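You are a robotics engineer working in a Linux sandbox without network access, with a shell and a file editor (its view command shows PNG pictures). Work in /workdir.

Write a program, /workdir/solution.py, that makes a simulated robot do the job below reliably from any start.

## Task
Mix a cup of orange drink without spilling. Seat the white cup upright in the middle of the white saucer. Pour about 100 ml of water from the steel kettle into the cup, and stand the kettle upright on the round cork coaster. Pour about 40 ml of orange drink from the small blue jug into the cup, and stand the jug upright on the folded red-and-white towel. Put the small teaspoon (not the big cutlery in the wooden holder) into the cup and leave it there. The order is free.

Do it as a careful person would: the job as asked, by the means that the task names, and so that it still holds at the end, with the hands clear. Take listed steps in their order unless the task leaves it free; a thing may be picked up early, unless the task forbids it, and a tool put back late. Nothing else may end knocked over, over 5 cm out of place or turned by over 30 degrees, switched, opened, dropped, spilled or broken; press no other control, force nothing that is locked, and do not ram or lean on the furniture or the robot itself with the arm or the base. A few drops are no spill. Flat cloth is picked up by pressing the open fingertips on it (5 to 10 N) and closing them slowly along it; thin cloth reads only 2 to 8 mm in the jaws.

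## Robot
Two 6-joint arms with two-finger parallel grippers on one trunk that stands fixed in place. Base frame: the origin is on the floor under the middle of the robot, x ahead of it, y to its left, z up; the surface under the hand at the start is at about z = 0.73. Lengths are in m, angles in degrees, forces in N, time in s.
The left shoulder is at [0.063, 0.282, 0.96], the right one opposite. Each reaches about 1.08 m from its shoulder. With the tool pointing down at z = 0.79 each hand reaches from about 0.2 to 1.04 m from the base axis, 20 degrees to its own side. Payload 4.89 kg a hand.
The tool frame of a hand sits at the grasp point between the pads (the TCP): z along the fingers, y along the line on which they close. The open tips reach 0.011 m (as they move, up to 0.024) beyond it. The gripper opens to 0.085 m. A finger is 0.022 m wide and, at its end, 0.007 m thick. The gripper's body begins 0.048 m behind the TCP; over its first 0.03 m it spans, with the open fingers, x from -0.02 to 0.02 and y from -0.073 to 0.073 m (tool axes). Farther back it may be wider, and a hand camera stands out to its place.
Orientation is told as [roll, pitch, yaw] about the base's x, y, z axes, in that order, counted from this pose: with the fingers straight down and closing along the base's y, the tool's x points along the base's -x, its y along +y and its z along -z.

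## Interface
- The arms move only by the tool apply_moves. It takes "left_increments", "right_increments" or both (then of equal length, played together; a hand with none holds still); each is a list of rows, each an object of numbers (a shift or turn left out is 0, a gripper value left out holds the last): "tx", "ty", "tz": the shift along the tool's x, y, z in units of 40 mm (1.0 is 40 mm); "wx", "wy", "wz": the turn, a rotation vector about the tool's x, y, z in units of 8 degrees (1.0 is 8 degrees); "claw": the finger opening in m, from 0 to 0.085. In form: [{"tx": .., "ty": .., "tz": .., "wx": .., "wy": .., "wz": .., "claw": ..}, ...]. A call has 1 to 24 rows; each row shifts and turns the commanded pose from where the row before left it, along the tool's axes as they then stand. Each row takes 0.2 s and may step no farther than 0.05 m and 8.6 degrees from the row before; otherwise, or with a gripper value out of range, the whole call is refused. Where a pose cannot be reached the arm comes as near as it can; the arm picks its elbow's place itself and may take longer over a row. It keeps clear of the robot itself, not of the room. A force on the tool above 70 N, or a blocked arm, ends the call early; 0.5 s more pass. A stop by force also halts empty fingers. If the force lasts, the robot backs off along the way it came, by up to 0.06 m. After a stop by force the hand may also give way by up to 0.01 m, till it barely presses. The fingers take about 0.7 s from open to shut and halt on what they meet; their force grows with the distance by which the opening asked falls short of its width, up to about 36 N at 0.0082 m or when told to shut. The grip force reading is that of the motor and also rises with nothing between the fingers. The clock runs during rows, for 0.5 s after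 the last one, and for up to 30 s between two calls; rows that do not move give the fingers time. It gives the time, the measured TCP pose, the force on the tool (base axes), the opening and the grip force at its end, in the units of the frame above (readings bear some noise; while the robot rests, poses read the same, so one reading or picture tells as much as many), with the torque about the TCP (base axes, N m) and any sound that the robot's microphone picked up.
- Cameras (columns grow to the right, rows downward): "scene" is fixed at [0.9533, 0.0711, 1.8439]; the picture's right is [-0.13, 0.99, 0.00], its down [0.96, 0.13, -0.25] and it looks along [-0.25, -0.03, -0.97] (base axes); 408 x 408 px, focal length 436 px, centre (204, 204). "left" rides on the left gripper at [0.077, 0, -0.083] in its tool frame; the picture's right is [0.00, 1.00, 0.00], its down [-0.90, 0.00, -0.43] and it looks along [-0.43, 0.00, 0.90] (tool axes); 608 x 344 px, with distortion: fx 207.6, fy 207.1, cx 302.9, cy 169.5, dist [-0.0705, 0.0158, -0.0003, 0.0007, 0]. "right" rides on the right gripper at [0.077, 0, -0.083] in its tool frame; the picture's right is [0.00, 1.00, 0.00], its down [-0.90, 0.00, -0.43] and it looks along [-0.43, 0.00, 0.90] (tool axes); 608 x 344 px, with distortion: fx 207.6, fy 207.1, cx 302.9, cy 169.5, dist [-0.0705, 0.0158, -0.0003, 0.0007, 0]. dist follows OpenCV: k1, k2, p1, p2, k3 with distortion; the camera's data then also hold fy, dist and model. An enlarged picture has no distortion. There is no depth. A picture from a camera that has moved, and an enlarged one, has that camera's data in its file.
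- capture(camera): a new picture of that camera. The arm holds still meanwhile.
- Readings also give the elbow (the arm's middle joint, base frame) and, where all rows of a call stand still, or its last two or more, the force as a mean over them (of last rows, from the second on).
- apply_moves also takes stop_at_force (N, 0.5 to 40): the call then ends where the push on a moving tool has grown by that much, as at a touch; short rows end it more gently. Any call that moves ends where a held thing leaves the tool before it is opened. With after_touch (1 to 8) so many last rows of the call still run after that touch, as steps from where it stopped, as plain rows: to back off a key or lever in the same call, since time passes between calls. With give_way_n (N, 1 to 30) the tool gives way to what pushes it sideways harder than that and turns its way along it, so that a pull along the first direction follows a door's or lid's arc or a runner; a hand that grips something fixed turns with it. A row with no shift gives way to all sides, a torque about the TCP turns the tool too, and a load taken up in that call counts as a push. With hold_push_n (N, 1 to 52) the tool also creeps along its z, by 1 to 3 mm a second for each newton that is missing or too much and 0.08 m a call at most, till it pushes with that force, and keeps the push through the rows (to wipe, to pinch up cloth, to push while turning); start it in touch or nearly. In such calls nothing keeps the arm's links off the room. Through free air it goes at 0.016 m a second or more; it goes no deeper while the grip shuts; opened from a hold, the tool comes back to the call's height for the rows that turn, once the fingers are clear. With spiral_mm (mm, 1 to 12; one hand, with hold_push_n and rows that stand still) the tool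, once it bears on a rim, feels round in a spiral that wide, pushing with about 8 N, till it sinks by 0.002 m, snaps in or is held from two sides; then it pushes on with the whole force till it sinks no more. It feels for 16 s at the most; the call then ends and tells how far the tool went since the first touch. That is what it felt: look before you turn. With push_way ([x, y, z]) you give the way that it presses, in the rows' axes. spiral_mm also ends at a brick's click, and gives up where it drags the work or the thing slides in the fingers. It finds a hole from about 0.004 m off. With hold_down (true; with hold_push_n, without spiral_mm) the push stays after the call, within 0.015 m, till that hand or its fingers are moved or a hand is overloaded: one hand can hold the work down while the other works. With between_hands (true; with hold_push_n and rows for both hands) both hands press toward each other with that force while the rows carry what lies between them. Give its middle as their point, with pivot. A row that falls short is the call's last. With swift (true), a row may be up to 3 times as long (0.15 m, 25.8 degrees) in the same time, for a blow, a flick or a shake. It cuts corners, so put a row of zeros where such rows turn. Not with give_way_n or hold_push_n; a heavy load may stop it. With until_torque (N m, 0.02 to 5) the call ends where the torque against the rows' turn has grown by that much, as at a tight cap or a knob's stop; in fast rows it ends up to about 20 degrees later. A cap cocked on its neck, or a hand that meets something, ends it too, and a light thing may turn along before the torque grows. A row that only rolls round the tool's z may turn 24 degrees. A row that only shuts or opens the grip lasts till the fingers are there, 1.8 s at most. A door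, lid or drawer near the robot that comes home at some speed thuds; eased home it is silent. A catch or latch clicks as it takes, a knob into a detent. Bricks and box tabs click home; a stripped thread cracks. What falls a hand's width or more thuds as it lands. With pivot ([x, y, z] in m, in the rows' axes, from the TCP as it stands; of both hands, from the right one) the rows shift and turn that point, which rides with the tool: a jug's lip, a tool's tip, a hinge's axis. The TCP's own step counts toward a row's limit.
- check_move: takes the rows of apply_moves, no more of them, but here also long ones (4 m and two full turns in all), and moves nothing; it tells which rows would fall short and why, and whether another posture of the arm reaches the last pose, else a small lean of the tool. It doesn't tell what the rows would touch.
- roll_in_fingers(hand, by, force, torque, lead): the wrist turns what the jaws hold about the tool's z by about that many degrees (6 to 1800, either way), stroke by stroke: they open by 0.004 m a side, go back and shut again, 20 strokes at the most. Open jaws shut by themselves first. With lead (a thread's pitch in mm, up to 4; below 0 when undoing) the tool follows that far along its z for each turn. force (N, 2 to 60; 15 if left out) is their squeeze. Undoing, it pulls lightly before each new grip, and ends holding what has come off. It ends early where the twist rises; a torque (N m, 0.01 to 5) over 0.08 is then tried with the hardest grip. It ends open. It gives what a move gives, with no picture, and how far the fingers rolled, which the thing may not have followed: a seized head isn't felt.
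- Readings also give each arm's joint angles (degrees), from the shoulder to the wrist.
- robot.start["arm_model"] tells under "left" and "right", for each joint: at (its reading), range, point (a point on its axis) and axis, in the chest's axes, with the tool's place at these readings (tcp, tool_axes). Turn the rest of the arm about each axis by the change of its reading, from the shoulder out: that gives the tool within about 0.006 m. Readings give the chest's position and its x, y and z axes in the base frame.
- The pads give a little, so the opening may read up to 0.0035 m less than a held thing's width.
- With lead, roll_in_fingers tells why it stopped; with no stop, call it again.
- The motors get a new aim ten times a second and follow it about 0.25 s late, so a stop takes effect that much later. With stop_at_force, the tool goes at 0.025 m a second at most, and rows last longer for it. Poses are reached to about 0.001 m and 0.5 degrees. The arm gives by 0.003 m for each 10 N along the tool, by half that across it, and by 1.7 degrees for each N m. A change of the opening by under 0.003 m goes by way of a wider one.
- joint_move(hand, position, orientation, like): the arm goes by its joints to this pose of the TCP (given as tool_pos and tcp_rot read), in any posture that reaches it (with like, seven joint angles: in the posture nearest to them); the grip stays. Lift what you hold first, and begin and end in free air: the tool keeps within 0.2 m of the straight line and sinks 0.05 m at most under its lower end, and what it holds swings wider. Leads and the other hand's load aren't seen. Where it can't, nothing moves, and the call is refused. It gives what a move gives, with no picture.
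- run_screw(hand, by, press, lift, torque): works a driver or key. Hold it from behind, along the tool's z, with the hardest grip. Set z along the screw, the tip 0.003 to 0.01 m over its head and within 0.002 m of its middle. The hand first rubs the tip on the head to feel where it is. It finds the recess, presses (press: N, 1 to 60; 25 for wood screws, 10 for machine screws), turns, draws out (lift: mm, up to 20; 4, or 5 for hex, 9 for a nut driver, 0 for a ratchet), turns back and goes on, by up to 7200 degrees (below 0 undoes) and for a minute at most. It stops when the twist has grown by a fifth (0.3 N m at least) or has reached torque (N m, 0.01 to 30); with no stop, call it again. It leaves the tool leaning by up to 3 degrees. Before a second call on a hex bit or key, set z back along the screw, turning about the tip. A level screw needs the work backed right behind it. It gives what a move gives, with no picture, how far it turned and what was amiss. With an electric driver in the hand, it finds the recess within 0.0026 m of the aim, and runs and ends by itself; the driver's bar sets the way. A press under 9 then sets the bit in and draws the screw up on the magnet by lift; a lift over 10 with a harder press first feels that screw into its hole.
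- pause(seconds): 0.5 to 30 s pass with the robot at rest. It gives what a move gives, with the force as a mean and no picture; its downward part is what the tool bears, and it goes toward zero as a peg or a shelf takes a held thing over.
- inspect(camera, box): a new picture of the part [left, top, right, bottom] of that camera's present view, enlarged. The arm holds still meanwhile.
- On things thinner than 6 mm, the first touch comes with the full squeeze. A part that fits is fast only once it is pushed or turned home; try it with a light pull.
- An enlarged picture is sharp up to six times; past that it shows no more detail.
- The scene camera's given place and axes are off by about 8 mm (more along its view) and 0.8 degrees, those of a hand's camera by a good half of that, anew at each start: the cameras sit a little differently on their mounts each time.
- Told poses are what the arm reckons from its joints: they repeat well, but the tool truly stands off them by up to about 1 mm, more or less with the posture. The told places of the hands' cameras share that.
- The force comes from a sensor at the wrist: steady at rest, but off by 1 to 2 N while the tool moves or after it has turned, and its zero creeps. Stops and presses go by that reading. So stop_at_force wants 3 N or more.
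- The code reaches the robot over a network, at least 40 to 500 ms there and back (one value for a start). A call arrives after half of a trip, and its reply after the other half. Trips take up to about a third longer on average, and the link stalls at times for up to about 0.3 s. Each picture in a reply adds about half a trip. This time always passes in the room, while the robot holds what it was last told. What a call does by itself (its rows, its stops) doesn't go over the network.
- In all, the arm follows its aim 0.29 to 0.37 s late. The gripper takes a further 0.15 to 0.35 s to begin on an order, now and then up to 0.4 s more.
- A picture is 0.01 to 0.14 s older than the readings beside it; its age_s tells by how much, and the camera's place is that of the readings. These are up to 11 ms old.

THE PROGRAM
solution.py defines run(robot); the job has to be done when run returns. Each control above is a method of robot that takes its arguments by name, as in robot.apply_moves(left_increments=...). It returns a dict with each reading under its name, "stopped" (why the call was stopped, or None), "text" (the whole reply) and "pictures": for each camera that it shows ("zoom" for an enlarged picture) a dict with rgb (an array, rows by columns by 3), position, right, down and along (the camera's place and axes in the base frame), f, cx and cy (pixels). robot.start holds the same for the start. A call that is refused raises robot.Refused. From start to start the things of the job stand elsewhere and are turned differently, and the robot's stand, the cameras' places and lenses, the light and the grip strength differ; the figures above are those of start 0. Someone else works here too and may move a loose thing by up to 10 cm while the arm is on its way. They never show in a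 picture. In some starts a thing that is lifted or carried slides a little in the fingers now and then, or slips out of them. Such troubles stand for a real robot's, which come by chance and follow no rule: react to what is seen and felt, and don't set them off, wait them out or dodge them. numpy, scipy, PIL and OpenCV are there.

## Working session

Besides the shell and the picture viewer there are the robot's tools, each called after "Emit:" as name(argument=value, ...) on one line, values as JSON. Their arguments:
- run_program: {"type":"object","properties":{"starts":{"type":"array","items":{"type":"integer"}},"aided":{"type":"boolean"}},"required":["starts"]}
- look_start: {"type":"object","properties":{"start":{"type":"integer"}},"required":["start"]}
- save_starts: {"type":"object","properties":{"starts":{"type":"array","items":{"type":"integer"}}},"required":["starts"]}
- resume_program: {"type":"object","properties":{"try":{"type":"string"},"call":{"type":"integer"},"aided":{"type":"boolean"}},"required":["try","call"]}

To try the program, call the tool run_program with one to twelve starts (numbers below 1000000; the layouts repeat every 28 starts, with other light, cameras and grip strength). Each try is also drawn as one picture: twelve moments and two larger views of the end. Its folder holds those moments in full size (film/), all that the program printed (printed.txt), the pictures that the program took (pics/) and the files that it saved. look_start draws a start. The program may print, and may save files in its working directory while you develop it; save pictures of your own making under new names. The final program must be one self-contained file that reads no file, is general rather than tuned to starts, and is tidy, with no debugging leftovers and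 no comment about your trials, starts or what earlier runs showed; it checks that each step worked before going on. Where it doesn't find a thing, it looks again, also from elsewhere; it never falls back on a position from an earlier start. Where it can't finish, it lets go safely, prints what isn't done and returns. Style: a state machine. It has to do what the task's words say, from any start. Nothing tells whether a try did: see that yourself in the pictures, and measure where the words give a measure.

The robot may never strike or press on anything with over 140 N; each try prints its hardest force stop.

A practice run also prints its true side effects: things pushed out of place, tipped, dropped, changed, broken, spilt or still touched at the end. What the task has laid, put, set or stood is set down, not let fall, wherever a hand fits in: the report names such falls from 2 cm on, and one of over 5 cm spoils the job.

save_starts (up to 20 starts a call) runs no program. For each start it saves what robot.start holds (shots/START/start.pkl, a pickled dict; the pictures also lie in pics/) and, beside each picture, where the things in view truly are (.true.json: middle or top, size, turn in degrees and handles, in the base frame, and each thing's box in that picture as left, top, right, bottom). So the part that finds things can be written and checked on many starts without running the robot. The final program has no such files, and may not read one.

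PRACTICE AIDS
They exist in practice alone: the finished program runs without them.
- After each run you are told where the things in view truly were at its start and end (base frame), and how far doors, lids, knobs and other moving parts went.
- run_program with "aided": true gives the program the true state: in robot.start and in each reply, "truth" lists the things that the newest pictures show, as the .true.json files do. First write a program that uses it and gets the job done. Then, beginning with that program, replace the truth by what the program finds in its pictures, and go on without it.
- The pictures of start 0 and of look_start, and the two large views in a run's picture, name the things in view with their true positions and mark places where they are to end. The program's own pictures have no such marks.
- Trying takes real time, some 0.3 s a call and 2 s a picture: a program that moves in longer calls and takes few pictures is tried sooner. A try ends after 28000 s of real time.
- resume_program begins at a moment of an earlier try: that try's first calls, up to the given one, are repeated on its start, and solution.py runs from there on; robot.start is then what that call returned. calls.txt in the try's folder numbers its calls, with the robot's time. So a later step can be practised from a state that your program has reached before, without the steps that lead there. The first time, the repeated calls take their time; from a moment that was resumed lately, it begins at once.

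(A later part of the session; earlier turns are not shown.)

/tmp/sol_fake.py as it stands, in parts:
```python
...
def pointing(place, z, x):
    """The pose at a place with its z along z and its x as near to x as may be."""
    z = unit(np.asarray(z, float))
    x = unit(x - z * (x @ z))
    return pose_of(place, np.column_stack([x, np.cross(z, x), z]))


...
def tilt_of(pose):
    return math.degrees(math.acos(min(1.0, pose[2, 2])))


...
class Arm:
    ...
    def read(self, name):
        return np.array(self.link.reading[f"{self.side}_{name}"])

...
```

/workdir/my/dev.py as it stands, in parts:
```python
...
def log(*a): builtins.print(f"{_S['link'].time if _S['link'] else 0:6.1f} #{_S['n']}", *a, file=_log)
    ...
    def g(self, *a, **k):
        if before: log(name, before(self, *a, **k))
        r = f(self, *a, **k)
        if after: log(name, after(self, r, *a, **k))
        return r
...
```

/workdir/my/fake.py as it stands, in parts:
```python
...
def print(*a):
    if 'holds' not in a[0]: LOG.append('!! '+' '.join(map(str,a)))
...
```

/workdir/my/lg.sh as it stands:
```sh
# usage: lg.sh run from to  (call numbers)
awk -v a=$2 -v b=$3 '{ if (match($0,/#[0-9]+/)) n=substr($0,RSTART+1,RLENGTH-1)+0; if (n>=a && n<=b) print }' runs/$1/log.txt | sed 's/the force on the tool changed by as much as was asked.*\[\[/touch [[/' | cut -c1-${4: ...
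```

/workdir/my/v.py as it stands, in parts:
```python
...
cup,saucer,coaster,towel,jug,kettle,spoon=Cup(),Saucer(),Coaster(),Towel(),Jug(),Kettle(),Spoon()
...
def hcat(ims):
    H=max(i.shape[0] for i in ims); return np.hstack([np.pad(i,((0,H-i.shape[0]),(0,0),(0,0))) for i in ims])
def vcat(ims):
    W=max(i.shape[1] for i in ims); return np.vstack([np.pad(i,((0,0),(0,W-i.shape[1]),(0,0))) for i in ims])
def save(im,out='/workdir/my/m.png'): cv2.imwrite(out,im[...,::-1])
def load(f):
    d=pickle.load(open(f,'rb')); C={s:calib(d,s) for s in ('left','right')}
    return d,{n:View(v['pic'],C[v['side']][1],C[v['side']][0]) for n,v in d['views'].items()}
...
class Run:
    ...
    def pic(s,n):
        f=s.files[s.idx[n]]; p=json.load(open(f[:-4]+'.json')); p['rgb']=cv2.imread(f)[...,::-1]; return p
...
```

View /workdir/runs/017_start5/film.png

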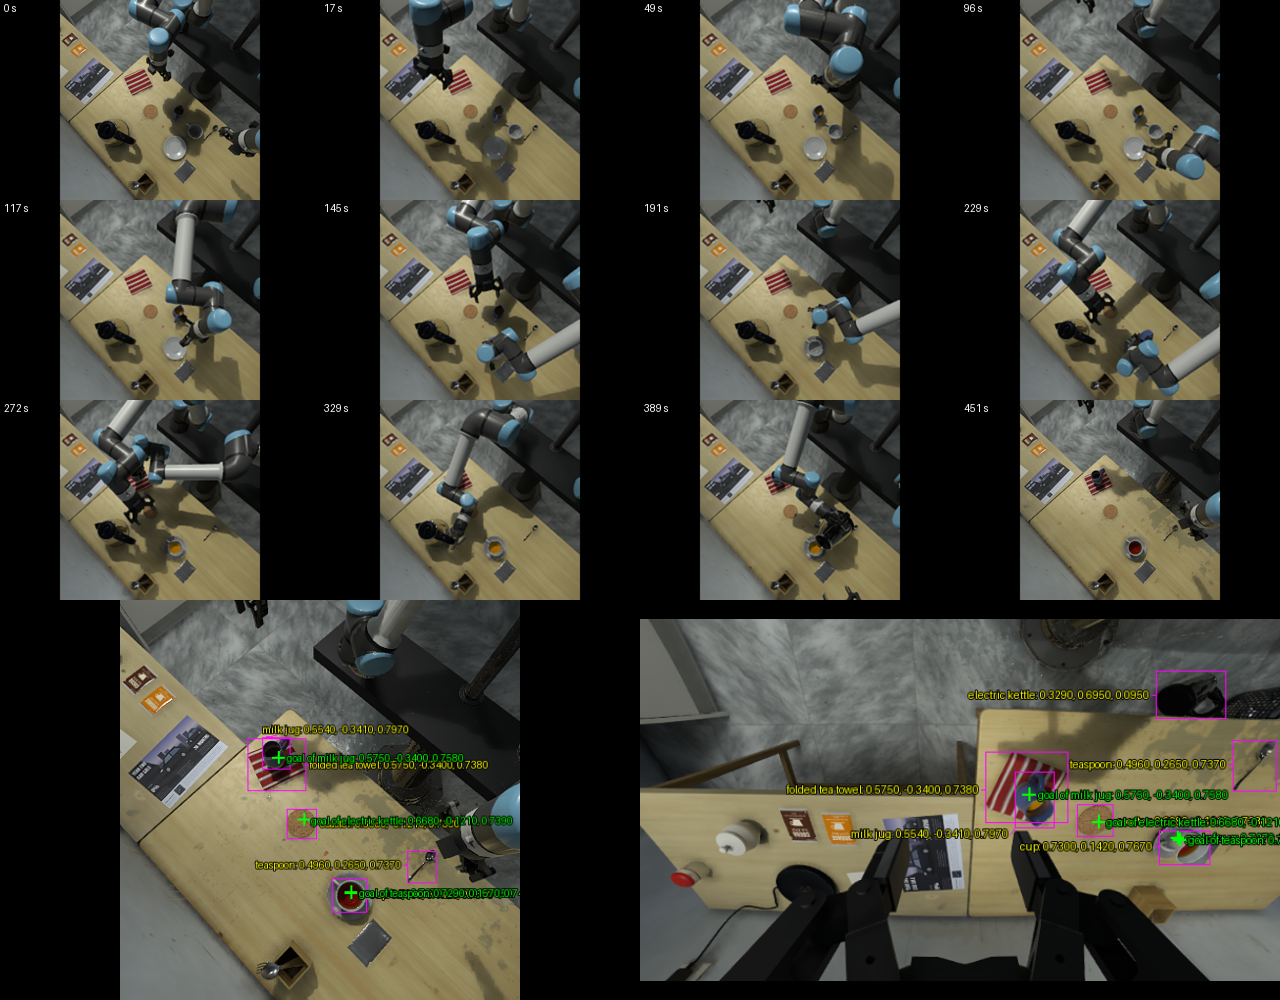

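```bash
cd /workdir; bash my/lg.sh 017_start5 245 260 260 | grep -v "^  " | head -12; tail -12 runs/017_start5/calls.txt; bash my/lg.sh 017_start5 140 152 200; for s in 0 2 6; do echo == $s; grep -n "kettle" runs/017_start$s/log.txt | grep -v "track.*t[456][0-9]\.[0-9] err" | grep -v "^[0-9]*:    " | cut -d: -f2- | cut -c1-165 | tail -19; done
```

```text
 429.6 #247 STOP stopped in row 3 (right hand): touch [[-0.5, -0.1, 0.8], [-0.8, 0.1, -6.2]]
 429.6 #247 lower touch True dz [-2.775 -1.267 46.234] F[-0.8  0.1 -6.2] w0.0403 kettle [ 0.925 -0.184  0.776] y110 t0.8 err[62 19 53] dy17.6 true_t18.2
 442.8 #252 PRINT park_kettle: joint_move was refused: the controller broke the call off; the robot may have moved
 442.8 #252 recover ======== real 2871
 447.8 #253 PRINT recover: the right arm did not get through: it fell short
 447.8 #253 recover ======== real 2964
 447.8 #253 survey ======== real 2964
 450.7 #255 Traceback (most recent call last):
RuntimeError: real time limit

243 420.2 s apply_moves
244 420.4 s inspect
245 424.6 s apply_moves
246 428.2 s apply_moves
247 429.6 s apply_moves
248 430.9 s apply_moves
249 434.4 s apply_moves
250 438.9 s apply_moves
251 442.8 s apply_moves
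252 447.8 s apply_moves
253 450.7 s apply_moves
254 450.8 s inspect
 301.3 #141 spot True 0.76 0.82 kettle [ 0.926 -0.182  0.73 ] y110 t0.0 err[0 1 1] dy0.1 true_t0.0
 321.3 #146 glance True 0.53 kettle [ 0.928 -0.183  0.73 ] y110 t0.0 err[1 0 1] dy0.1 true_t0.0
 328.5 #148 take right w0.0283 F[ 1.2  0.  -0.5] z[ 0. -1.  0.] kettle [ 0.928 -0.183  0.73 ] y110 t0.0 err[ 3 -1  1] dy0.1 true_t0.0
 337.0 #150 find_rim rim0.91 cup [0.729 0.156 0.735] y-90 t0.0 err[-1 -1  0] dy-2.2 true_t0.0
== 0
 344.4 #134 spot True 0.8 0.91 kettle [ 0.922 -0.107  0.73 ] y-12 t0.0 err[2 0 1] dy0.1 true_t0.0
 344.4 #134 PRINT pour_water: no pinch can turn the kettle
 444.2 #158 spot True 0.8 0.91 kettle [ 0.922 -0.107  0.73 ] y-12 t0.0 err[2 0 1] dy0.2 true_t0.0
 444.2 #158 PRINT pour_water: no pinch can turn the kettle
 540.4 #182 spot True 0.8 0.89 kettle [ 0.922 -0.107  0.73 ] y-12 t0.0 err[2 0 1] dy0.3 true_t0.0
 550.2 #185 glance True 0.46 kettle [ 0.921 -0.107  0.73 ] y-12 t0.0 err[0 1 1] dy0.3 true_t0.0
 557.3 #187 take right w0.0428 F[ 2.7  3.3 -0.3] z[ 0.489  0.208 -0.847] kettle [ 0.921 -0.107  0.73 ] y-12 t0.0 err[ 3  3 -1] dy-0.7 true_t0.0
 574.9 #193 spot True 0.83 0.83 kettle [ 0.908 -0.116  0.73 ] y-49 t0.0 err[2 0 1] dy-0.5 true_t0.0
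 592.3 #198 glance True 0.54 kettle [ 0.905 -0.115  0.73 ] y-49 t0.0 err[0 1 1] dy-0.5 true_t0.0
 599.8 #200 take right w0.0288 F[-1.7  1.5 -0.3] z[0. 1. 0.] kettle [ 0.905 -0.115  0.73 ] y-49 t0.0 err[-2  2  1] dy-0.5 true_t0.0
 608.9 #204 track True 0.75 kettle [0.913 0.036 0.822] y-71 t20.7 err[-2  2  5] dy0.8 true_t21.2 w0.0344
 613.0 #206 track True 0.81 kettle [0.929 0.027 0.816] y-73 t34.1 err[ 2 -1  2] dy0.2 true_t33.9 w0.0348
 683.9 #266 track True 0.78 kettle [0.923 0.027 0.827] y-72 t35.0 err[3 0 2] dy0.1 true_t34.7 w0.0288
 687.7 #268 track True 0.79 kettle [0.924 0.015 0.818] y-77 t27.7 err[3 0 2] dy0.1 true_t27.8 w0.0324
 687.7 #268 park_kettle ======== real 2774
 699.8 #273 track True 0.82 kettle [ 0.741 -0.074  0.77 ] y-47 t7.2 err[2 0 1] dy-0.2 true_t7.1 w0.0364
 707.5 #275 lower touch True dz [-1.858  1.677  3.41 ] F[ 1.6 -0.6 -8. ] w0.0368 kettle [ 0.728 -0.057  0.739] y-47 t1.4 err[ 3 -1  3] dy-0.1 true_t1.2
 731.0 #282 spot True 0.79 0.83 kettle [ 0.727 -0.059  0.736] y-46 t0.0 err[3 0 1] dy-0.4 true_t0.0
 795.9 #304 spot True 0.8 0.84 kettle [ 0.727 -0.059  0.736] y-46 t0.0 err[3 0 1] dy-0.4 true_t0.0
== 2
 548.2 #176 spot True 0.74 0.73 kettle [ 0.987 -0.018  0.73 ] y162 t0.0 err[-1  1  1] dy0.7 true_t0.0
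 569.1 #181 glance True 0.54 kettle [ 0.987 -0.019  0.73 ] y162 t0.0 err[0 0 1] dy0.7 true_t0.0
 576.5 #183 take right w0.0288 F[-1.9  2.8 -0.2] z[ 0. -1.  0.] kettle [ 0.987 -0.019  0.73 ] y162 t0.0 err[ 2 -1  0] dy0.7 true_t0.0
 594.4 #188 track True 0.77 kettle [0.512 0.252 0.818] y179 t18.6 err[-4 -5  2] dy-0.8 true_t19.3 w0.0324
 598.7 #190 track True 0.79 kettle [0.506 0.258 0.814] y180 t34.0 err[-2 -5  1] dy-1.2 true_t34.7 w0.0324
 673.4 #253 track True 0.84 kettle [0.503 0.262 0.828] y-180 t34.4 err[-1 -4  0] dy-0.9 true_t34.7 w0.0284
 677.2 #255 track True 0.82 kettle [0.501 0.253 0.819] y-180 t23.4 err[-4 -7  0] dy-1.6 true_t24.7 w0.0292
 677.2 #255 park_kettle ======== real 2712
 692.9 #259 lower touch True dz [ 5.837 -1.393  0.195] F[ 0.3  0.4 -6.9] w0.0292 kettle [ 0.993 -0.021  0.73 ] y162 t2.6 err[-5 -3  4] dy-1.2 true_t0.0
 718.1 #266 spot True 0.75 0.74 kettle [ 0.99  -0.016  0.73 ] y163 t0.0 err[0 1 0] dy0.1 true_t0.0
 735.1 #271 glance True 0.54 kettle [ 0.99  -0.017  0.73 ] y163 t0.0 err[0 0 0] dy0.1 true_t0.0
 743.4 #273 take right w0.0292 F[-0.8  0.8 -3.3] z[ 0. -1.  0.] kettle [ 0.99  -0.017  0.73 ] y163 t0.0 err[ 2 -1  0] dy0.1 true_t0.0
 757.7 #278 track True 0.21 kettle [ 0.725 -0.246  0.79 ] y87 t1.5 err[ 0 -2  2] dy0.1 true_t1.5 w0.0328
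 767.0 #280 lower touch True dz [-1.13  -2.159  3.069] F[ 0.2  0.6 -9.2] w0.0328 kettle [ 0.729 -0.249  0.739] y88 t1.1 err[ 0 -3  0] dy0.2 true_t2.0
 792.0 #287 spot True 0.89 0.67 kettle [ 0.728 -0.247  0.736] y88 t0.0 err[-1  0  1] dy-0.1 true_t0.0
 857.4 #309 spot True 0.87 0.66 kettle [ 0.727 -0.247  0.736] y88 t0.0 err[-1  1  1] dy-0.2 true_t0.0
== 6
 368.6 #134 spot True 0.77 0.76 kettle [ 0.898 -0.04   0.73 ] y-80 t0.0 err[1 1 1] dy-0.6 true_t0.0
 386.2 #139 glance True 0.55 kettle [ 0.898 -0.04   0.73 ] y-80 t0.0 err[1 1 1] dy-0.6 true_t0.0
 394.7 #141 take right w0.0284 F[-0.7  1.4 -3.2] z[0. 1. 0.] kettle [ 0.898 -0.04   0.73 ] y-80 t0.0 err[ 2  4 -1] dy-0.6 true_t0.0
 403.1 #145 track True 0.73 kettle [ 0.831 -0.001  0.816] y-80 t26.5 err[-2  0  1] dy0.7 true_t25.6 w0.0384
 406.4 #147 track True 0.85 kettle [0.84  0.017 0.816] y-84 t32.8 err[-1  2  3] dy-0.0 true_t33.1 w0.0384
 474.9 #213 track True 0.86 kettle [0.837 0.012 0.827] y-84 t35.3 err[-1  1  1] dy0.0 true_t34.9 w0.0269
 478.6 #215 track True 0.85 kettle [0.84  0.001 0.818] y-84 t26.8 err[-2  1  2] dy0.5 true_t26.4 w0.0299
 478.6 #215 park_kettle ======== real 2001
 490.0 #220 track True 0.23 kettle [ 0.699 -0.282  0.762] y-76 t14.0 err[-6 -8 -6] dy5.0 true_t10.3 w0.0381
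 498.8 #222 lower touch True dz [-0.922  3.001  8.189] F[ 0.4 -0.5 -8. ] w0.0411 kettle [ 0.7   -0.233  0.744] y-83 t1.7 err[ -2 -10   9] dy3.7 true_t0.7
 521.6 #229 spot True 0.79 0.71 kettle [ 0.701 -0.226  0.736] y-88 t0.0 err[0 1 1] dy-0.0 true_t0.0
 583.4 #251 spot True 0.81 0.72 kettle [ 0.701 -0.227  0.736] y-88 t0.0 err[0 1 1] dy-0.1 true_t0.0
```

```bash
cd /workdir; cat > my/t_k2.py <<'E'
exec(open('/workdir/my/v.py').read())
import re
for d in sys.argv[1:]:
    R=Run(d); W={int(m[1]):float(m[2]) for m in re.finditer(r'#(\d+) track .*kettle.* w([\d.]+)',open(R.d+'/log.txt').read())}; out=[]; last=None
    for m in R.meta:
        if m['n'] in W:
            side=list(m['grasps'])[0]; T=m['true']['kettle']; g=np.linalg.inv(T)@m['tools'][side]; sd=np.sign(g[1,2])
            g0=pointing((0.147,0.022*sd,0.145),sd*Y,Z); r=Rotation.from_matrix(g[:3,:3]@g0[:3,:3].T).as_rotvec(degrees=True); o=(g[:3,3]-g0[:3,3])*1000
            if W[m['n']]!=last: out.append(f"t{tilt_of(T):.0f} w{W[m['n']]*1000:.1f} s{r[1]:.1f} ({r[0]*sd:.0f},{r[2]*sd:.0f}) [{o[0]:.0f},{o[1]*sd:.0f},{o[2]:.0f}]")
            last=W[m['n']]
    print(d,' | '.join(out))
E
python my/t_k2.py 016_start5 017_start5 017_start0 017_start2 017_start6; for s in 0 2 5 6 1 4 10 12 15 22; do python - <<E
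import pickle
d=pickle.load(open('shots/$s/start.pkl','rb')); print($s,[ (k,d[k]) for k in d if 'finger' in k or 'grip' in k and 'width' not in k])
E
done | head -3; ls runs/017_start4/film
```

```text
016_start5 t8 w34.4 s8.6 (1,-4) [-1,-1,-3] | t27 w34.7 s9.3 (1,-4) [-1,-1,-3] | t46 w35.6 s10.4 (1,-5) [-1,-0,-3] | t49 w34.4 s9.3 (1,-4) [-1,-0,-3] | t49 w33.9 s7.8 (1,-4) [-1,-1,-2] | t49 w32.8 s6.5 (1,-3) [-2,0,-3] | t48 w30.8 s3.5 (0,-2) [-2,-1,-1] | t48 w30.5 s2.6 (0,-2) [-2,0,-1] | t49 w29.7 s1.5 (1,-2) [-2,-1,-1] | t49 w29.1 s0.4 (0,-1) [-2,0,-0] | t50 w28.3 s-0.7 (0,-1) [-2,1,-0] | t49 w28.0 s-2.4 (0,-0) [-3,-0,0] | t50 w27.2 s-3.3 (-0,-0) [-2,1,0] | t50 w26.9 s-4.7 (-0,0) [-3,-0,0] | t51 w26.3 s-4.9 (-0,1) [-3,1,-0] | t54 w26.0 s-5.3 (0,1) [-2,1,0] | t70 w26.9 s-9.5 (8,3) [-3,2,3] | t70 w28.0 s-10.6 (9,1) [-3,4,3] | t77 w28.3 s-11.6 (8,-1) [-2,5,4] | t79 w28.8 s-12.7 (8,-1) [-2,6,4] | t83 w29.1 s-12.9 (8,-2) [-2,5,4] | t83 w29.7 s-13.8 (8,-2) [-1,5,5] | t9 w26.9 s-4.9 (5,2) [-5,7,2] | t4 w31.1 s3.6 (0,-4) [-2,1,-2]
017_start5 t34 w43.1 s21.0 (0,-7) [-0,-1,-7] | t48 w42.3 s20.1 (-0,-6) [-0,-1,-7] | t48 w37.5 s14.8 (1,-4) [-0,-1,-5] | t52 w36.4 s13.5 (1,-4) [-1,-2,-5] | t55 w35.6 s12.5 (1,-3) [-1,-1,-4] | t57 w33.9 s10.8 (1,-3) [-1,-1,-6] | t57 w32.5 s7.9 (1,-4) [-1,-1,-6] | t51 w28.3 s-1.1 (0,-2) [-1,2,-2] | t50 w26.9 s-6.1 (1,-3) [-1,5,1] | t62 w27.2 s-6.6 (1,-4) [-1,4,1] | t68 w27.7 s-9.9 (5,-3) [-0,8,4] | t40 w30.8 s-3.8 (5,-5) [1,6,2] | t26 w34.4 s0.7 (5,-8) [2,6,1]
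017_start0 t21 w34.4 s8.4 (2,-1) [-3,-1,-3] | t34 w34.8 s8.8 (2,-0) [-2,-1,-2] | t44 w32.0 s4.4 (1,0) [-3,-1,-1] | t45 w29.6 s0.5 (1,2) [-3,0,-0] | t45 w27.6 s-3.6 (1,3) [-3,-1,0] | t49 w26.8 s-5.1 (1,3) [-4,-1,0] | t54 w27.2 s-5.4 (2,4) [-4,-1,1] | t57 w27.6 s-6.0 (2,4) [-4,0,1] | t62 w28.0 s-5.9 (2,5) [-4,-0,1] | t65 w28.4 s-6.2 (1,5) [-4,-0,0] | t35 w28.8 s-5.7 (2,5) [-4,1,2] | t28 w32.4 s2.2 (7,9) [-6,4,0] | t7 w36.4 s9.1 (8,8) [-7,3,-0]
017_start2 t19 w32.4 s5.7 (1,-1) [-2,-1,-2] | t43 w29.5 s-0.1 (1,1) [-4,-1,-1] | t44 w28.4 s-3.7 (1,2) [-3,0,0] | t48 w29.2 s-4.0 (6,8) [-6,3,1] | t59 w28.8 s-4.6 (6,8) [-6,3,1] | t49 w28.4 s-6.2 (4,7) [-6,4,1] | t25 w29.2 s-1.4 (5,7) [-5,5,-0] | t2 w32.8 s5.7 (1,-0) [-3,-0,-2]
017_start6 t26 w38.4 s13.3 (2,-4) [-2,1,-3] | t48 w38.1 s13.3 (2,-4) [-2,0,-3] | t49 w34.8 s9.0 (1,-2) [-3,-0,-2] | t48 w30.8 s3.2 (2,-1) [-3,-1,-0] | t49 w28.4 s-0.7 (1,-0) [-3,-0,0] | t50 w26.4 s-4.6 (1,1) [-3,-0,1] | t54 w26.0 s-5.4 (1,1) [-4,-0,1] | t57 w26.4 s-5.7 (1,1) [-4,1,1] | t59 w26.0 s-5.8 (1,1) [-4,0,1] | t61 w26.4 s-5.7 (1,1) [-3,-0,1] | t35 w26.9 s-5.5 (1,1) [-4,0,1] | t26 w29.9 s1.7 (2,1) [-3,0,1] | t10 w38.1 s12.4 (3,-2) [-3,1,-3]
0 [('left_finger_force', 0.1), ('right_finger_force', 0.1)]
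2 [('left_finger_force', 0.0), ('right_finger_force', 0.0)]
5 [('left_finger_force', 0.0), ('right_finger_force', 0.0)]
00_0s.png
01_34s.png
02_85s.png
03_131s.png
04_169s.png
05_220s.png
06_283s.png
07_393s.png
08_533s.png
09_785s.png
10_987s.png
11_1212s.pngException ignored on flushing sys.stdout:
BrokenPipeError: [Errno 32] Broken pipe
Exception ignored on flushing sys.stdout:
BrokenPipeError: [Errno 32] Broken pipe
Exception ignored on flushing sys.stdout:
BrokenPipeError: [Errno 32] Broken pipe
Exception ignored on flushing sys.stdout:
BrokenPipeError: [Errno 32] Broken pipe
Exception ignored on flushing sys.stdout:
BrokenPipeError: [Errno 32] Broken pipe
Exception ignored on flushing sys.stdout:
BrokenPipeError: [Errno 32] Broken pipe
Exception ignored on flushing sys.stdout:
BrokenPipeError: [Errno 32] Broken pipe
```

```bash
cd /workdir; bash my/lg.sh 017_start10 40 80 | grep -v "^    [jktc]"|head -30; python - <<'E'
import cv2,glob,numpy as np
fs=['runs/017_start4/film/05_220s.png']+sorted(glob.glob('runs/017_start10/film/*'))[2:4]
ims=[cv2.imread(f) for f in fs]; print(fs,[i.shape for i in ims])
import json
exec(open('/workdir/my/v.py').read())
R=Run('017_start10'); ns=[n for n in R.idx if 44<=n<=56]; print(ns)
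save(vcat([hcat([i[...,::-1] for i in ims]),hcat([R.pic(n)['rgb'] for n in ns[-3:]])]))
E
```

```text
 118.6 #41 calibrate right 1.0 [0.518 1.897 4.98 ] saucer [0.801 0.035 0.73 ] y-3 t0.0 err[ 0 -1 -6]
 118.6 #41 seat_cup ======== real 287
 127.8 #44 spot True 0.75 1.0 cup [0.673 0.351 0.73 ] y-102 t0.0 err[1 0 0] dy0.1 true_t0.0
 127.8 #44 spot False 0.29 1.0 saucer [0.801 0.035 0.73 ] y-3 t0.0 err[ 0 -1 -6]
 134.8 #47 glance True rim0.82 cup [0.672 0.35  0.73 ] y-102 t0.0 err[0 0 0] dy0.1 true_t0.0
 140.1 #49 take left w0.006 F[-0.2  0.6  1. ] z[-0.06  -0.103 -0.993] cup [0.672 0.35  0.73 ] y-102 t0.0 err[-2  2  0] dy-0.9 true_t0.0
 149.1 #52 spot True 0.74 0.97 saucer [ 0.832 -0.057  0.73 ] y-0 t0.0 err[ 0 -1 -6]
 173.7 #58 spot True 0.49 0.91 saucer [ 0.931 -0.013  0.73 ] y-1 t0.0 err[ 2  0 -6]
 179.8 #61 spot False 0.14 0.12 saucer [ 0.931 -0.013  0.73 ] y-1 t0.0 err[-96 -34  -6]
 179.8 #61 PRINT seat_cup: the saucer is not where it was
 179.8 #61 recover ======== real 471
 195.6 #66 STOP stopped in row 3 (left hand): touch [[-0.4, -0.4, -2.4], [2.6, 1.6, 1.2]]
 195.6 #66 lower touch True dz [ 0.587 -0.227 30.5  ] F[-0.4 -0.4 -2.4] w0.0053 cup [0.673 0.35  0.761] y-102 t0.1 err[ 1 -2 31] dy-2.8 true_t7.0
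 208.6 #70 survey ======== real 548
['runs/017_start4/film/05_220s.png', 'runs/017_start10/film/02_101s.png', 'runs/017_start10/film/03_135s.png'] [(400, 640, 3), (400, 640, 3), (400, 640, 3)]
[44, 47, 52]
```

View /workdir/my/m.png

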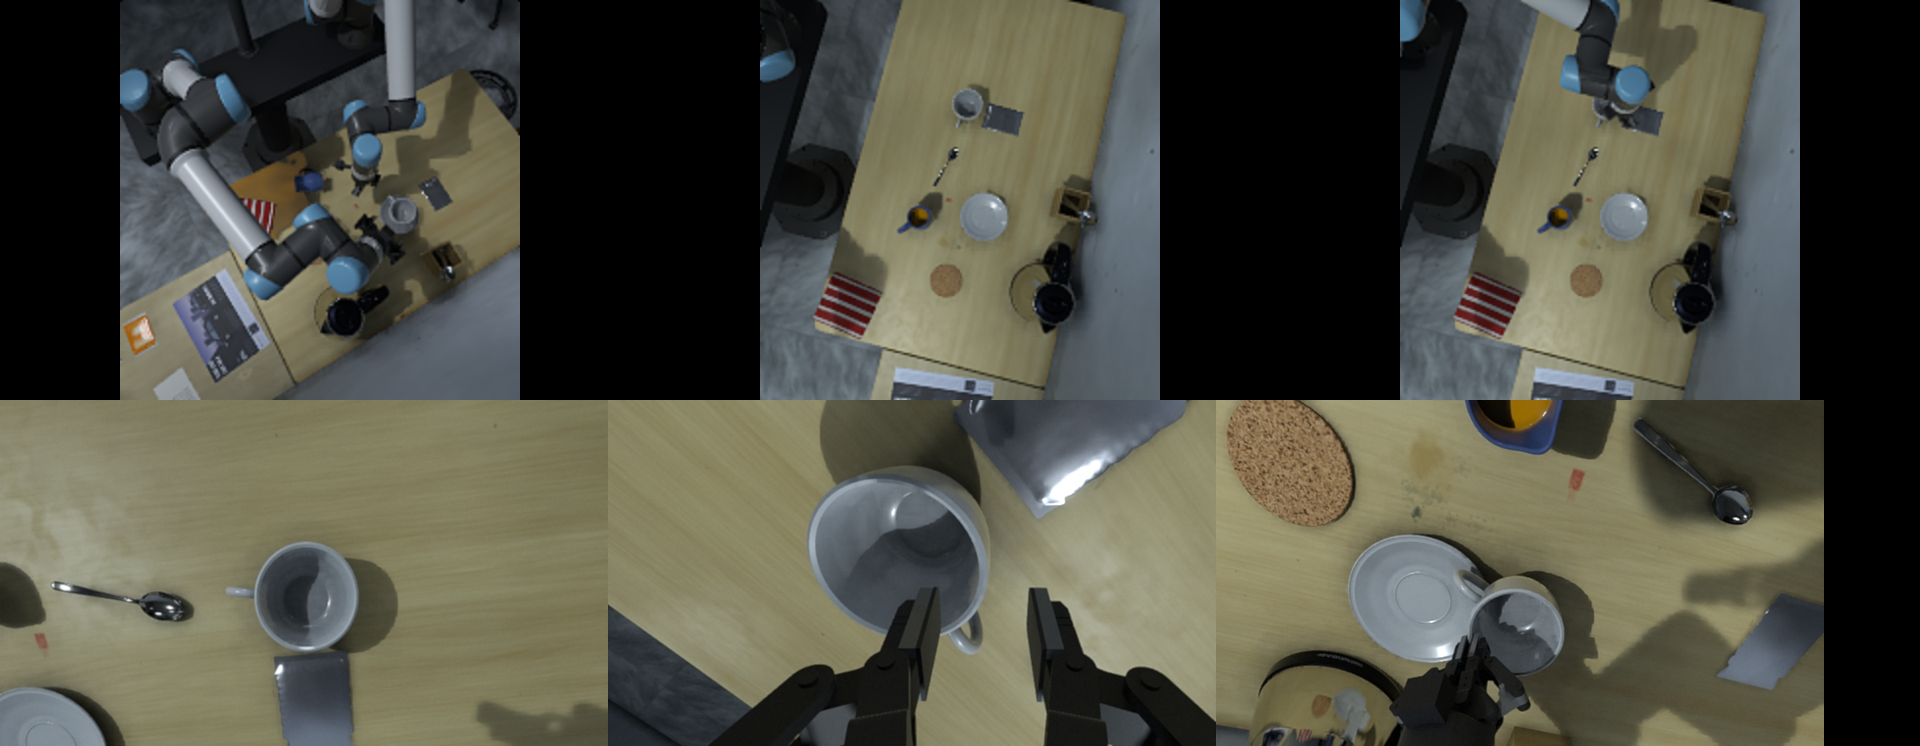

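```bash
cd /workdir; wc -l src/*; cat src/10_head* src/20_things*
```

```text
  157 src/10_head.py
  198 src/20_things.py
  279 src/30_sight.py
  229 src/40_arm.py
  122 src/50_room.py
  169 src/60_eyes.py
  151 src/70_plans.py
  180 src/80_hands.py
  192 src/90_job.py
 1677 total
"""Mix a cup of orange drink: cup on saucer, drink and water into it, teaspoon in.

The hand cameras find each thing by fitting its shape to the pictures. One hand pours while
the other watches the level in the cup. The job runs as a state machine (see Job, at the end).
Lengths are in metres, angles in degrees, volumes in millilitres; poses are 4 x 4 matrices.
"""
import itertools
import math
import time
import warnings
from collections import Counter
from contextlib import contextmanager, suppress
from typing import NamedTuple

import cv2
import numpy as np
from scipy.optimize import least_squares
from scipy.spatial.transform import Rotation

warnings.filterwarnings("ignore", message="Gimbal lock")

DRINK_ML = 40.0
WATER_ML = 100.0


class Trouble(Exception):
    """A step did not work out."""


def first(options, complaint):
    for option in options:
        return option
    raise Trouble(complaint)


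# ---------------------------------------------------------------- geometry

X, Y, Z = np.eye(3)
TOOL_DOWN = np.diag([-1.0, 1.0, -1.0])


def heading(degrees):
    a = np.radians(degrees)
    return np.stack([np.cos(a), np.sin(a), np.zeros_like(a)], axis=-1)


def bearing(vector):
    return math.degrees(math.atan2(vector[1], vector[0]))


def wrap(degrees):
    return (degrees + 180.0) % 360.0 - 180.0


def unit(vector):
    return vector / np.linalg.norm(vector, axis=-1, keepdims=True)


def pose_of(place, axes=np.eye(3)):
    pose = np.eye(4)
    pose[:3, :3], pose[:3, 3] = axes, place
    return pose


def turn(axis, degrees):
    return pose_of((0, 0, 0), Rotation.from_rotvec(axis * degrees, degrees=True).as_matrix())


def turn_about(point, axis, degrees):
    return pose_of(point) @ turn(axis, degrees) @ pose_of(-point)


def nudge(step):
    """The pose of a shift (first three numbers) and a rotation vector (last three)."""
    return pose_of(step[:3], Rotation.from_rotvec(step[3:], degrees=True).as_matrix())


def standing(place, yaw):
    return pose_of(place) @ turn(Z, yaw)


def pointing(place, z, x):
    """The pose at a place with its z along z and its x as near to x as may be."""
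    z = unit(np.asarray(z, float))
    x = unit(x - z * (x @ z))
    return pose_of(place, np.column_stack([x, np.cross(z, x), z]))


def yaw_of(pose):
    return bearing(pose[:3, 1]) - 90.0


def tilt_of(pose):
    return math.degrees(math.acos(min(1.0, pose[2, 2])))


def carried(pose, points):
    return points @ pose[:3, :3].T + pose[:3, 3]


def apart(a, b):
    """The distance and the angle between two poses, or two stacks of them."""
    trace = np.einsum("...ij,...ij->...", a[..., :3, :3], b[..., :3, :3])
    angle = np.degrees(np.arccos(np.clip((trace - 1) / 2, -1, 1)))
    return np.linalg.norm(a[..., :3, 3] - b[..., :3, 3], axis=-1), angle


def flat_distance(a, b):
    return float(np.linalg.norm(a[:2, 3] - b[:2, 3]))


def between(a, b, shares):
    shares = np.atleast_1d(shares)[:, None]
    spin = Rotation.from_matrix(b[:3, :3] @ a[:3, :3].T).as_rotvec()
    poses = np.tile(np.eye(4), (len(shares), 1, 1))
    poses[:, :3, :3] = Rotation.from_rotvec(shares * spin).as_matrix() @ a[:3, :3]
    poses[:, :3, 3] = a[:3, 3] + shares * (b[:3, 3] - a[:3, 3])
    return poses


def line(*poses):
    """A dense path of straight legs through these poses."""
    path = [poses[0][None]]
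    for a, b in zip(poses, poses[1:]):
        distance, angle = apart(a, b)
        count = max(1, math.ceil(distance / 0.015), math.ceil(angle / 4))
        path.append(between(a, b, np.arange(1, count + 1) / count))
    return np.concatenate(path)


def raised(pose, height):
    return pose_of(Z * height) @ pose


def backed(pose, distance):
    return pose @ pose_of(-Z * distance)


def rings(profile, count):
    """Points round the z axis for each (radius, height) of a profile."""
    around = heading(np.arange(count) * 360.0 / count)
    return np.concatenate([around * radius + Z * height for radius, height in profile])


def balls(points, radius):
    points = np.asarray(points, float)
    return np.column_stack([points, np.full(len(points), radius)])


def ball_gaps(a, b):
    """For each ball of a (in any array), the gap to the nearest of the list of balls b."""
    squares = (a[..., :3] ** 2).sum(-1)[..., None] + (b[:, :3] ** 2).sum(-1) - 2 * a[..., :3] @ b[:, :3].T
    return (np.sqrt(np.maximum(squares, 0)) - b[:, 3]).min(-1) - a[..., 3]


def carried_balls(pose, spheres):
    return np.column_stack([carried(pose, spheres[:, :3]), spheres[:, 3]])

# ---------------------------------------------------------------- the things

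TABLE = 0.73
OPEN = 0.085


def tube(*sections):
    """Convex links of a handle in the xz plane, from (x, z, width, thickness) in millimetres."""
    sections = np.array(sections) / 1000
    centres = sections[:, [0]] * X + sections[:, [1]] * Z
    across = np.cross(unit(np.gradient(centres, axis=0)), Y)
    around = heading(np.arange(16) * 22.5)[:, :2].T[..., None]
    cos, sin = np.sign(around) * np.abs(around) ** 0.7
    cuts = [centre + cos * Y * width / 2 + sin * way * thickness / 2
            for centre, way, (width, thickness) in zip(centres, across, sections[:, 2:])]
    return [np.concatenate(pair) for pair in zip(cuts, cuts[1:])]


def lathe(*profile):
    """A round convex part, from (radius, height) in millimetres."""
    return rings(np.array(profile) / 1000, 60)


def block(half, bottom, top):
    return np.array(list(itertools.product((-half, half), (-half, half), (bottom, top)))) / 1000


class Grasp(NamedTuple):
    """A tool pose in the frame of a thing that it carries, and how the hand comes to it.

    sag is how far the tool must turn about its z, once shut, before the thing follows.
    """
    pose: np.ndarray
    opening: float
    standoff: float
    flipped: bool = False
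    sag: float = 0.0

    def approach(self, pose):
        """Where the open hand waits, and where it shuts, with the thing at a pose."""
        shut = pose @ self.pose @ turn(Z, -self.sag)
        return backed(shut, self.standoff), shut


class Thing:
    """A kind of thing, in a frame under its axis with x toward its handle, and where it is.

    parts: the convex parts that show its material, at about the height level;
    columns: upright cylinders (x, radius, top) that cover it where it stands;
    bulk: balls that cover it in a hand; widths: what the grip reads when it holds it;
    seat: the height at which it bears another thing; press: the push (N) that shows it is set down;
    lift: how high it is carried; hover: how high it is held to see the support below it;
    play: how it may shift and turn in the fingers; leeway: how far off its support's middle it may stand.
    """

    yaws, lift, hover = range(0, 360, 6), 0.035, 0.035

    def __init__(self, support=None):
        self.support = support
        self.pose = None
        self.held = False

    @property
    def place(self):
        return self.pose[:3, 3]

    @property
    def goal(self):
        """The place on its support where it is to stand."""
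        return self.support.place + Z * self.support.seat

    @property
    def near_parts(self):
        """The parts by which it is known from close by."""
        return self.parts

    def pinches(self):
        """Grasps with which it can be turned on the spot."""
        return self.grasps()


class Pouring(NamedTuple):
    """The tilts of a pour, and how it is led."""
    first: float        # at which the vessel comes to the cup
    dry: float          # up to which surely nothing runs
    flowing: float      # near which it begins to run
    last: float         # beyond which too much would run
    reach: float        # that the hand must be able to give, with the play in the grip
    step: float         # by which it is tilted between two looks
    top_rate: float     # millilitres a second at which it is tilted no further
    watch_angle: float  # between the stream and the best line of sight


class Cup(Thing):
    name, material, level, press, widths = "cup", "white", 0.062, 4.0, (0.0025, 0.014)
    leeway = 0.007
    parts = [lathe((46.4, 63), (45, 64))] + tube(
        (44, 54, 7.5, 7), (56, 58, 7.5, 7), (68, 53, 7.5, 7), (72, 44, 7.5, 7), (67, 30, 7.5, 7))
    columns = [(0, 0.047, 0.064), (0.06, 0.016, 0.062)]
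    bulk = np.concatenate([balls(rings([(0.028, 0.046), (0.016, 0.018)], 6), 0.02), [(0.06, 0, 0.042, 0.018)]])
    inside = np.array([(23, 5.5), (30.5, 11), (35.5, 20), (38.4, 30), (40, 40), (41.2, 50), (42.3, 63)]) / 1000

    def grasps(self):
        """Pinches of the wall, along its slope."""
        return [Grasp(pointing(0.043 * heading(azimuth) + 0.054 * Z, -Z - 0.12 * heading(azimuth),
                               heading(azimuth + side)), 0.035, 0.06)
                for azimuth in range(60, 301, 30) for side in (90, -90)]


class Saucer(Thing):
    name, material, level, yaws, seat = "saucer", "white", 0.019, (0,), 0.005
    parts = [lathe((35, 0), (73.3, 19), (72, 20.5))]
    columns = [(0, 0.074, 0.022)]


class Coaster(Thing):
    name, material, level, yaws, seat = "coaster", "cork", 0.006, (0,), 0.006
    parts = [lathe((50, 0), (50, 6))]
    columns = [(0, 0.05, 0.006)]


class Towel(Thing):
    name, material, level, yaws, seat = "towel", "cloth", 0.014, range(0, 90, 6), 0.016
    parts = [block(77, 10, 14)]
    columns = [(0, 0.105, 0.017)]


class Holder(Thing):
    name, material, level, yaws = "cutlery holder", "timber", 0.05, range(0, 90, 10)
    parts = [block(42, 0, 92)]
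    columns = [(0, 0.075, 0.16)]


class Jug(Thing):
    name, material, level, press, widths = "jug", "blue", 0.08, 5.0, (0.055, 0.078)
    parts = [lathe((26, 0), (33.5, 18), (37, 35), (36, 55), (29.5, 80)),
             np.concatenate([lathe((29.5, 80), (31.7, 99)), [(-0.038, 0.003, 0.1), (-0.038, -0.003, 0.1)]])
             ] + tube((31, 83, 13, 7), (46, 89, 13, 7), (61, 86, 13, 7), (71, 75, 13, 7),
                      (72.5, 64, 13, 7), (67.5, 49, 13, 7), (55, 35, 13, 7), (39, 27, 13, 7))
    columns = [(0, 0.039, 0.1), (0.058, 0.018, 0.095)]
    bulk = np.concatenate([balls(rings([(0.019, 0.012), (0.02, 0.088)], 6), 0.013),
                           [(0, 0, 0.04, 0.038), (0.055, 0, 0.07, 0.022), (0.05, 0, 0.04, 0.016)]])
    lip = np.array([-0.039, 0, 0.1])
    play, leeway = (0.003, 0.0005, 0.003, 0.5, 4, 0.5), 0.03
    pouring = Pouring(first=18, dry=46, flowing=57, last=72, reach=74, step=2.3, top_rate=12, watch_angle=90)

    def grasps(self):
        """From above, across the belly, with the camera over the handle."""
        return [Grasp(pointing(0.065 * Z, -Z - lean * X, X), OPEN, 0.085) for lean in (0.32, 0.16)]

    def pinches(self):
        return [Grasp(pointing(0.068 * Z, -Z, side * X), OPEN, 0.085) for side in (1, -1)]


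class Kettle(Thing):
    name, material, level, press, widths = "kettle", "black", 0.19, 12.0, (0.018, 0.048)
    parts = [lathe((49.5, 195), (33, 199))] + tube(
        (52, 188, 48, 31), (83, 188, 42, 32), (117, 182, 38, 26), (137, 170, 36, 24),
        (145, 152, 33, 25), (147, 114, 31, 26), (143, 79, 31, 27), (131, 52, 31, 28), (110, 35, 31, 30))
    columns = [(0, 0.088, 0.1), (-0.008, 0.074, 0.205), (0.095, 0.028, 0.205), (0.137, 0.025, 0.195)]
    bulk = np.concatenate([
        balls(rings([(0.074, 0.014)], 14), 0.015), balls(rings([(0.052, 0.05)], 8), 0.034),
        [(0, 0, 0.1, 0.078), (0, 0, 0.148, 0.062), (0.09, 0, 0.185, 0.026), (0.135, 0, 0.168, 0.022),
         (0.147, 0, 0.12, 0.02), (0.142, 0, 0.075, 0.02), (0.118, 0, 0.042, 0.022)]])
    lip = np.array([-0.079, 0, 0.187])
    play, leeway = (0.003, 0.003, 0.003, 4, 4, 4), 0.022
    pouring = Pouring(first=20, dry=48, flowing=64, last=73, reach=90, step=1.1, top_rate=18, watch_angle=50)
    lift, hover = 0.06, 0.14
    near_parts = parts[1:]

    def grasps(self):
        """Level from the side, one finger through the handle: a pinch cannot hold it upright."""
        return [Grasp(pointing((0.147, 0.022 * side, 0.145), side * Y, Z) @ turn(Z, 8 * side),
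                      0.06, 0.09, flipped=True, sag=8 * side) for side in (1, -1)]

    def pinches(self):
        """Across the top of the handle, behind the switch, the most upright first."""
        options = []
        for lean, roll, side in itertools.product((0, 20, -15, 40, -30, 60), (0, 12, -12, 24, -24, 36, -36), (1, -1)):
            axes = turn(Y, lean) @ turn(X, roll) @ pointing((0, 0, 0), -Z, side * X)
            bar = pose_of((0.134, 0, 0.173) if lean >= 0 else (0.125, 0, 0.178))
            options.append((abs(roll) + abs(lean) / 3, Grasp(backed(bar @ axes, 0.004), 0.075, 0.07)))
        return [grasp for _, grasp in sorted(options, key=lambda option: option[0])]


class Spoon(Thing):
    """Its x runs toward the bowl."""
    name, material, level, press, widths = "teaspoon", "steel", 0.008, 3.0, (0.002, 0.014)
    parts = [lathe((7, 2), (14.5, 11)) * [1.6, 1, 1] + X * 0.047] + tube(
        (-70, 2, 8.5, 2), (-45, 4, 8, 2), (15, 13, 4.5, 2), (25, 12, 5, 2))
    columns = [(0.047, 0.024, 0.014), (0.01, 0.014, 0.014), (-0.02, 0.014, 0.01), (-0.055, 0.016, 0.006)]
    bulk = balls([(0.055, 0, 0.008), (0.035, 0, 0.008), (0, 0, 0.01)], 0.014)
    tip = np.array([0.07, 0, 0.009])

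    def grasps(self):
        """From above, near the end of the handle."""
        return [Grasp(pointing((-0.042, 0, 0.025), -Z, side * X), 0.028, 0.08) for side in (1, -1)]
```

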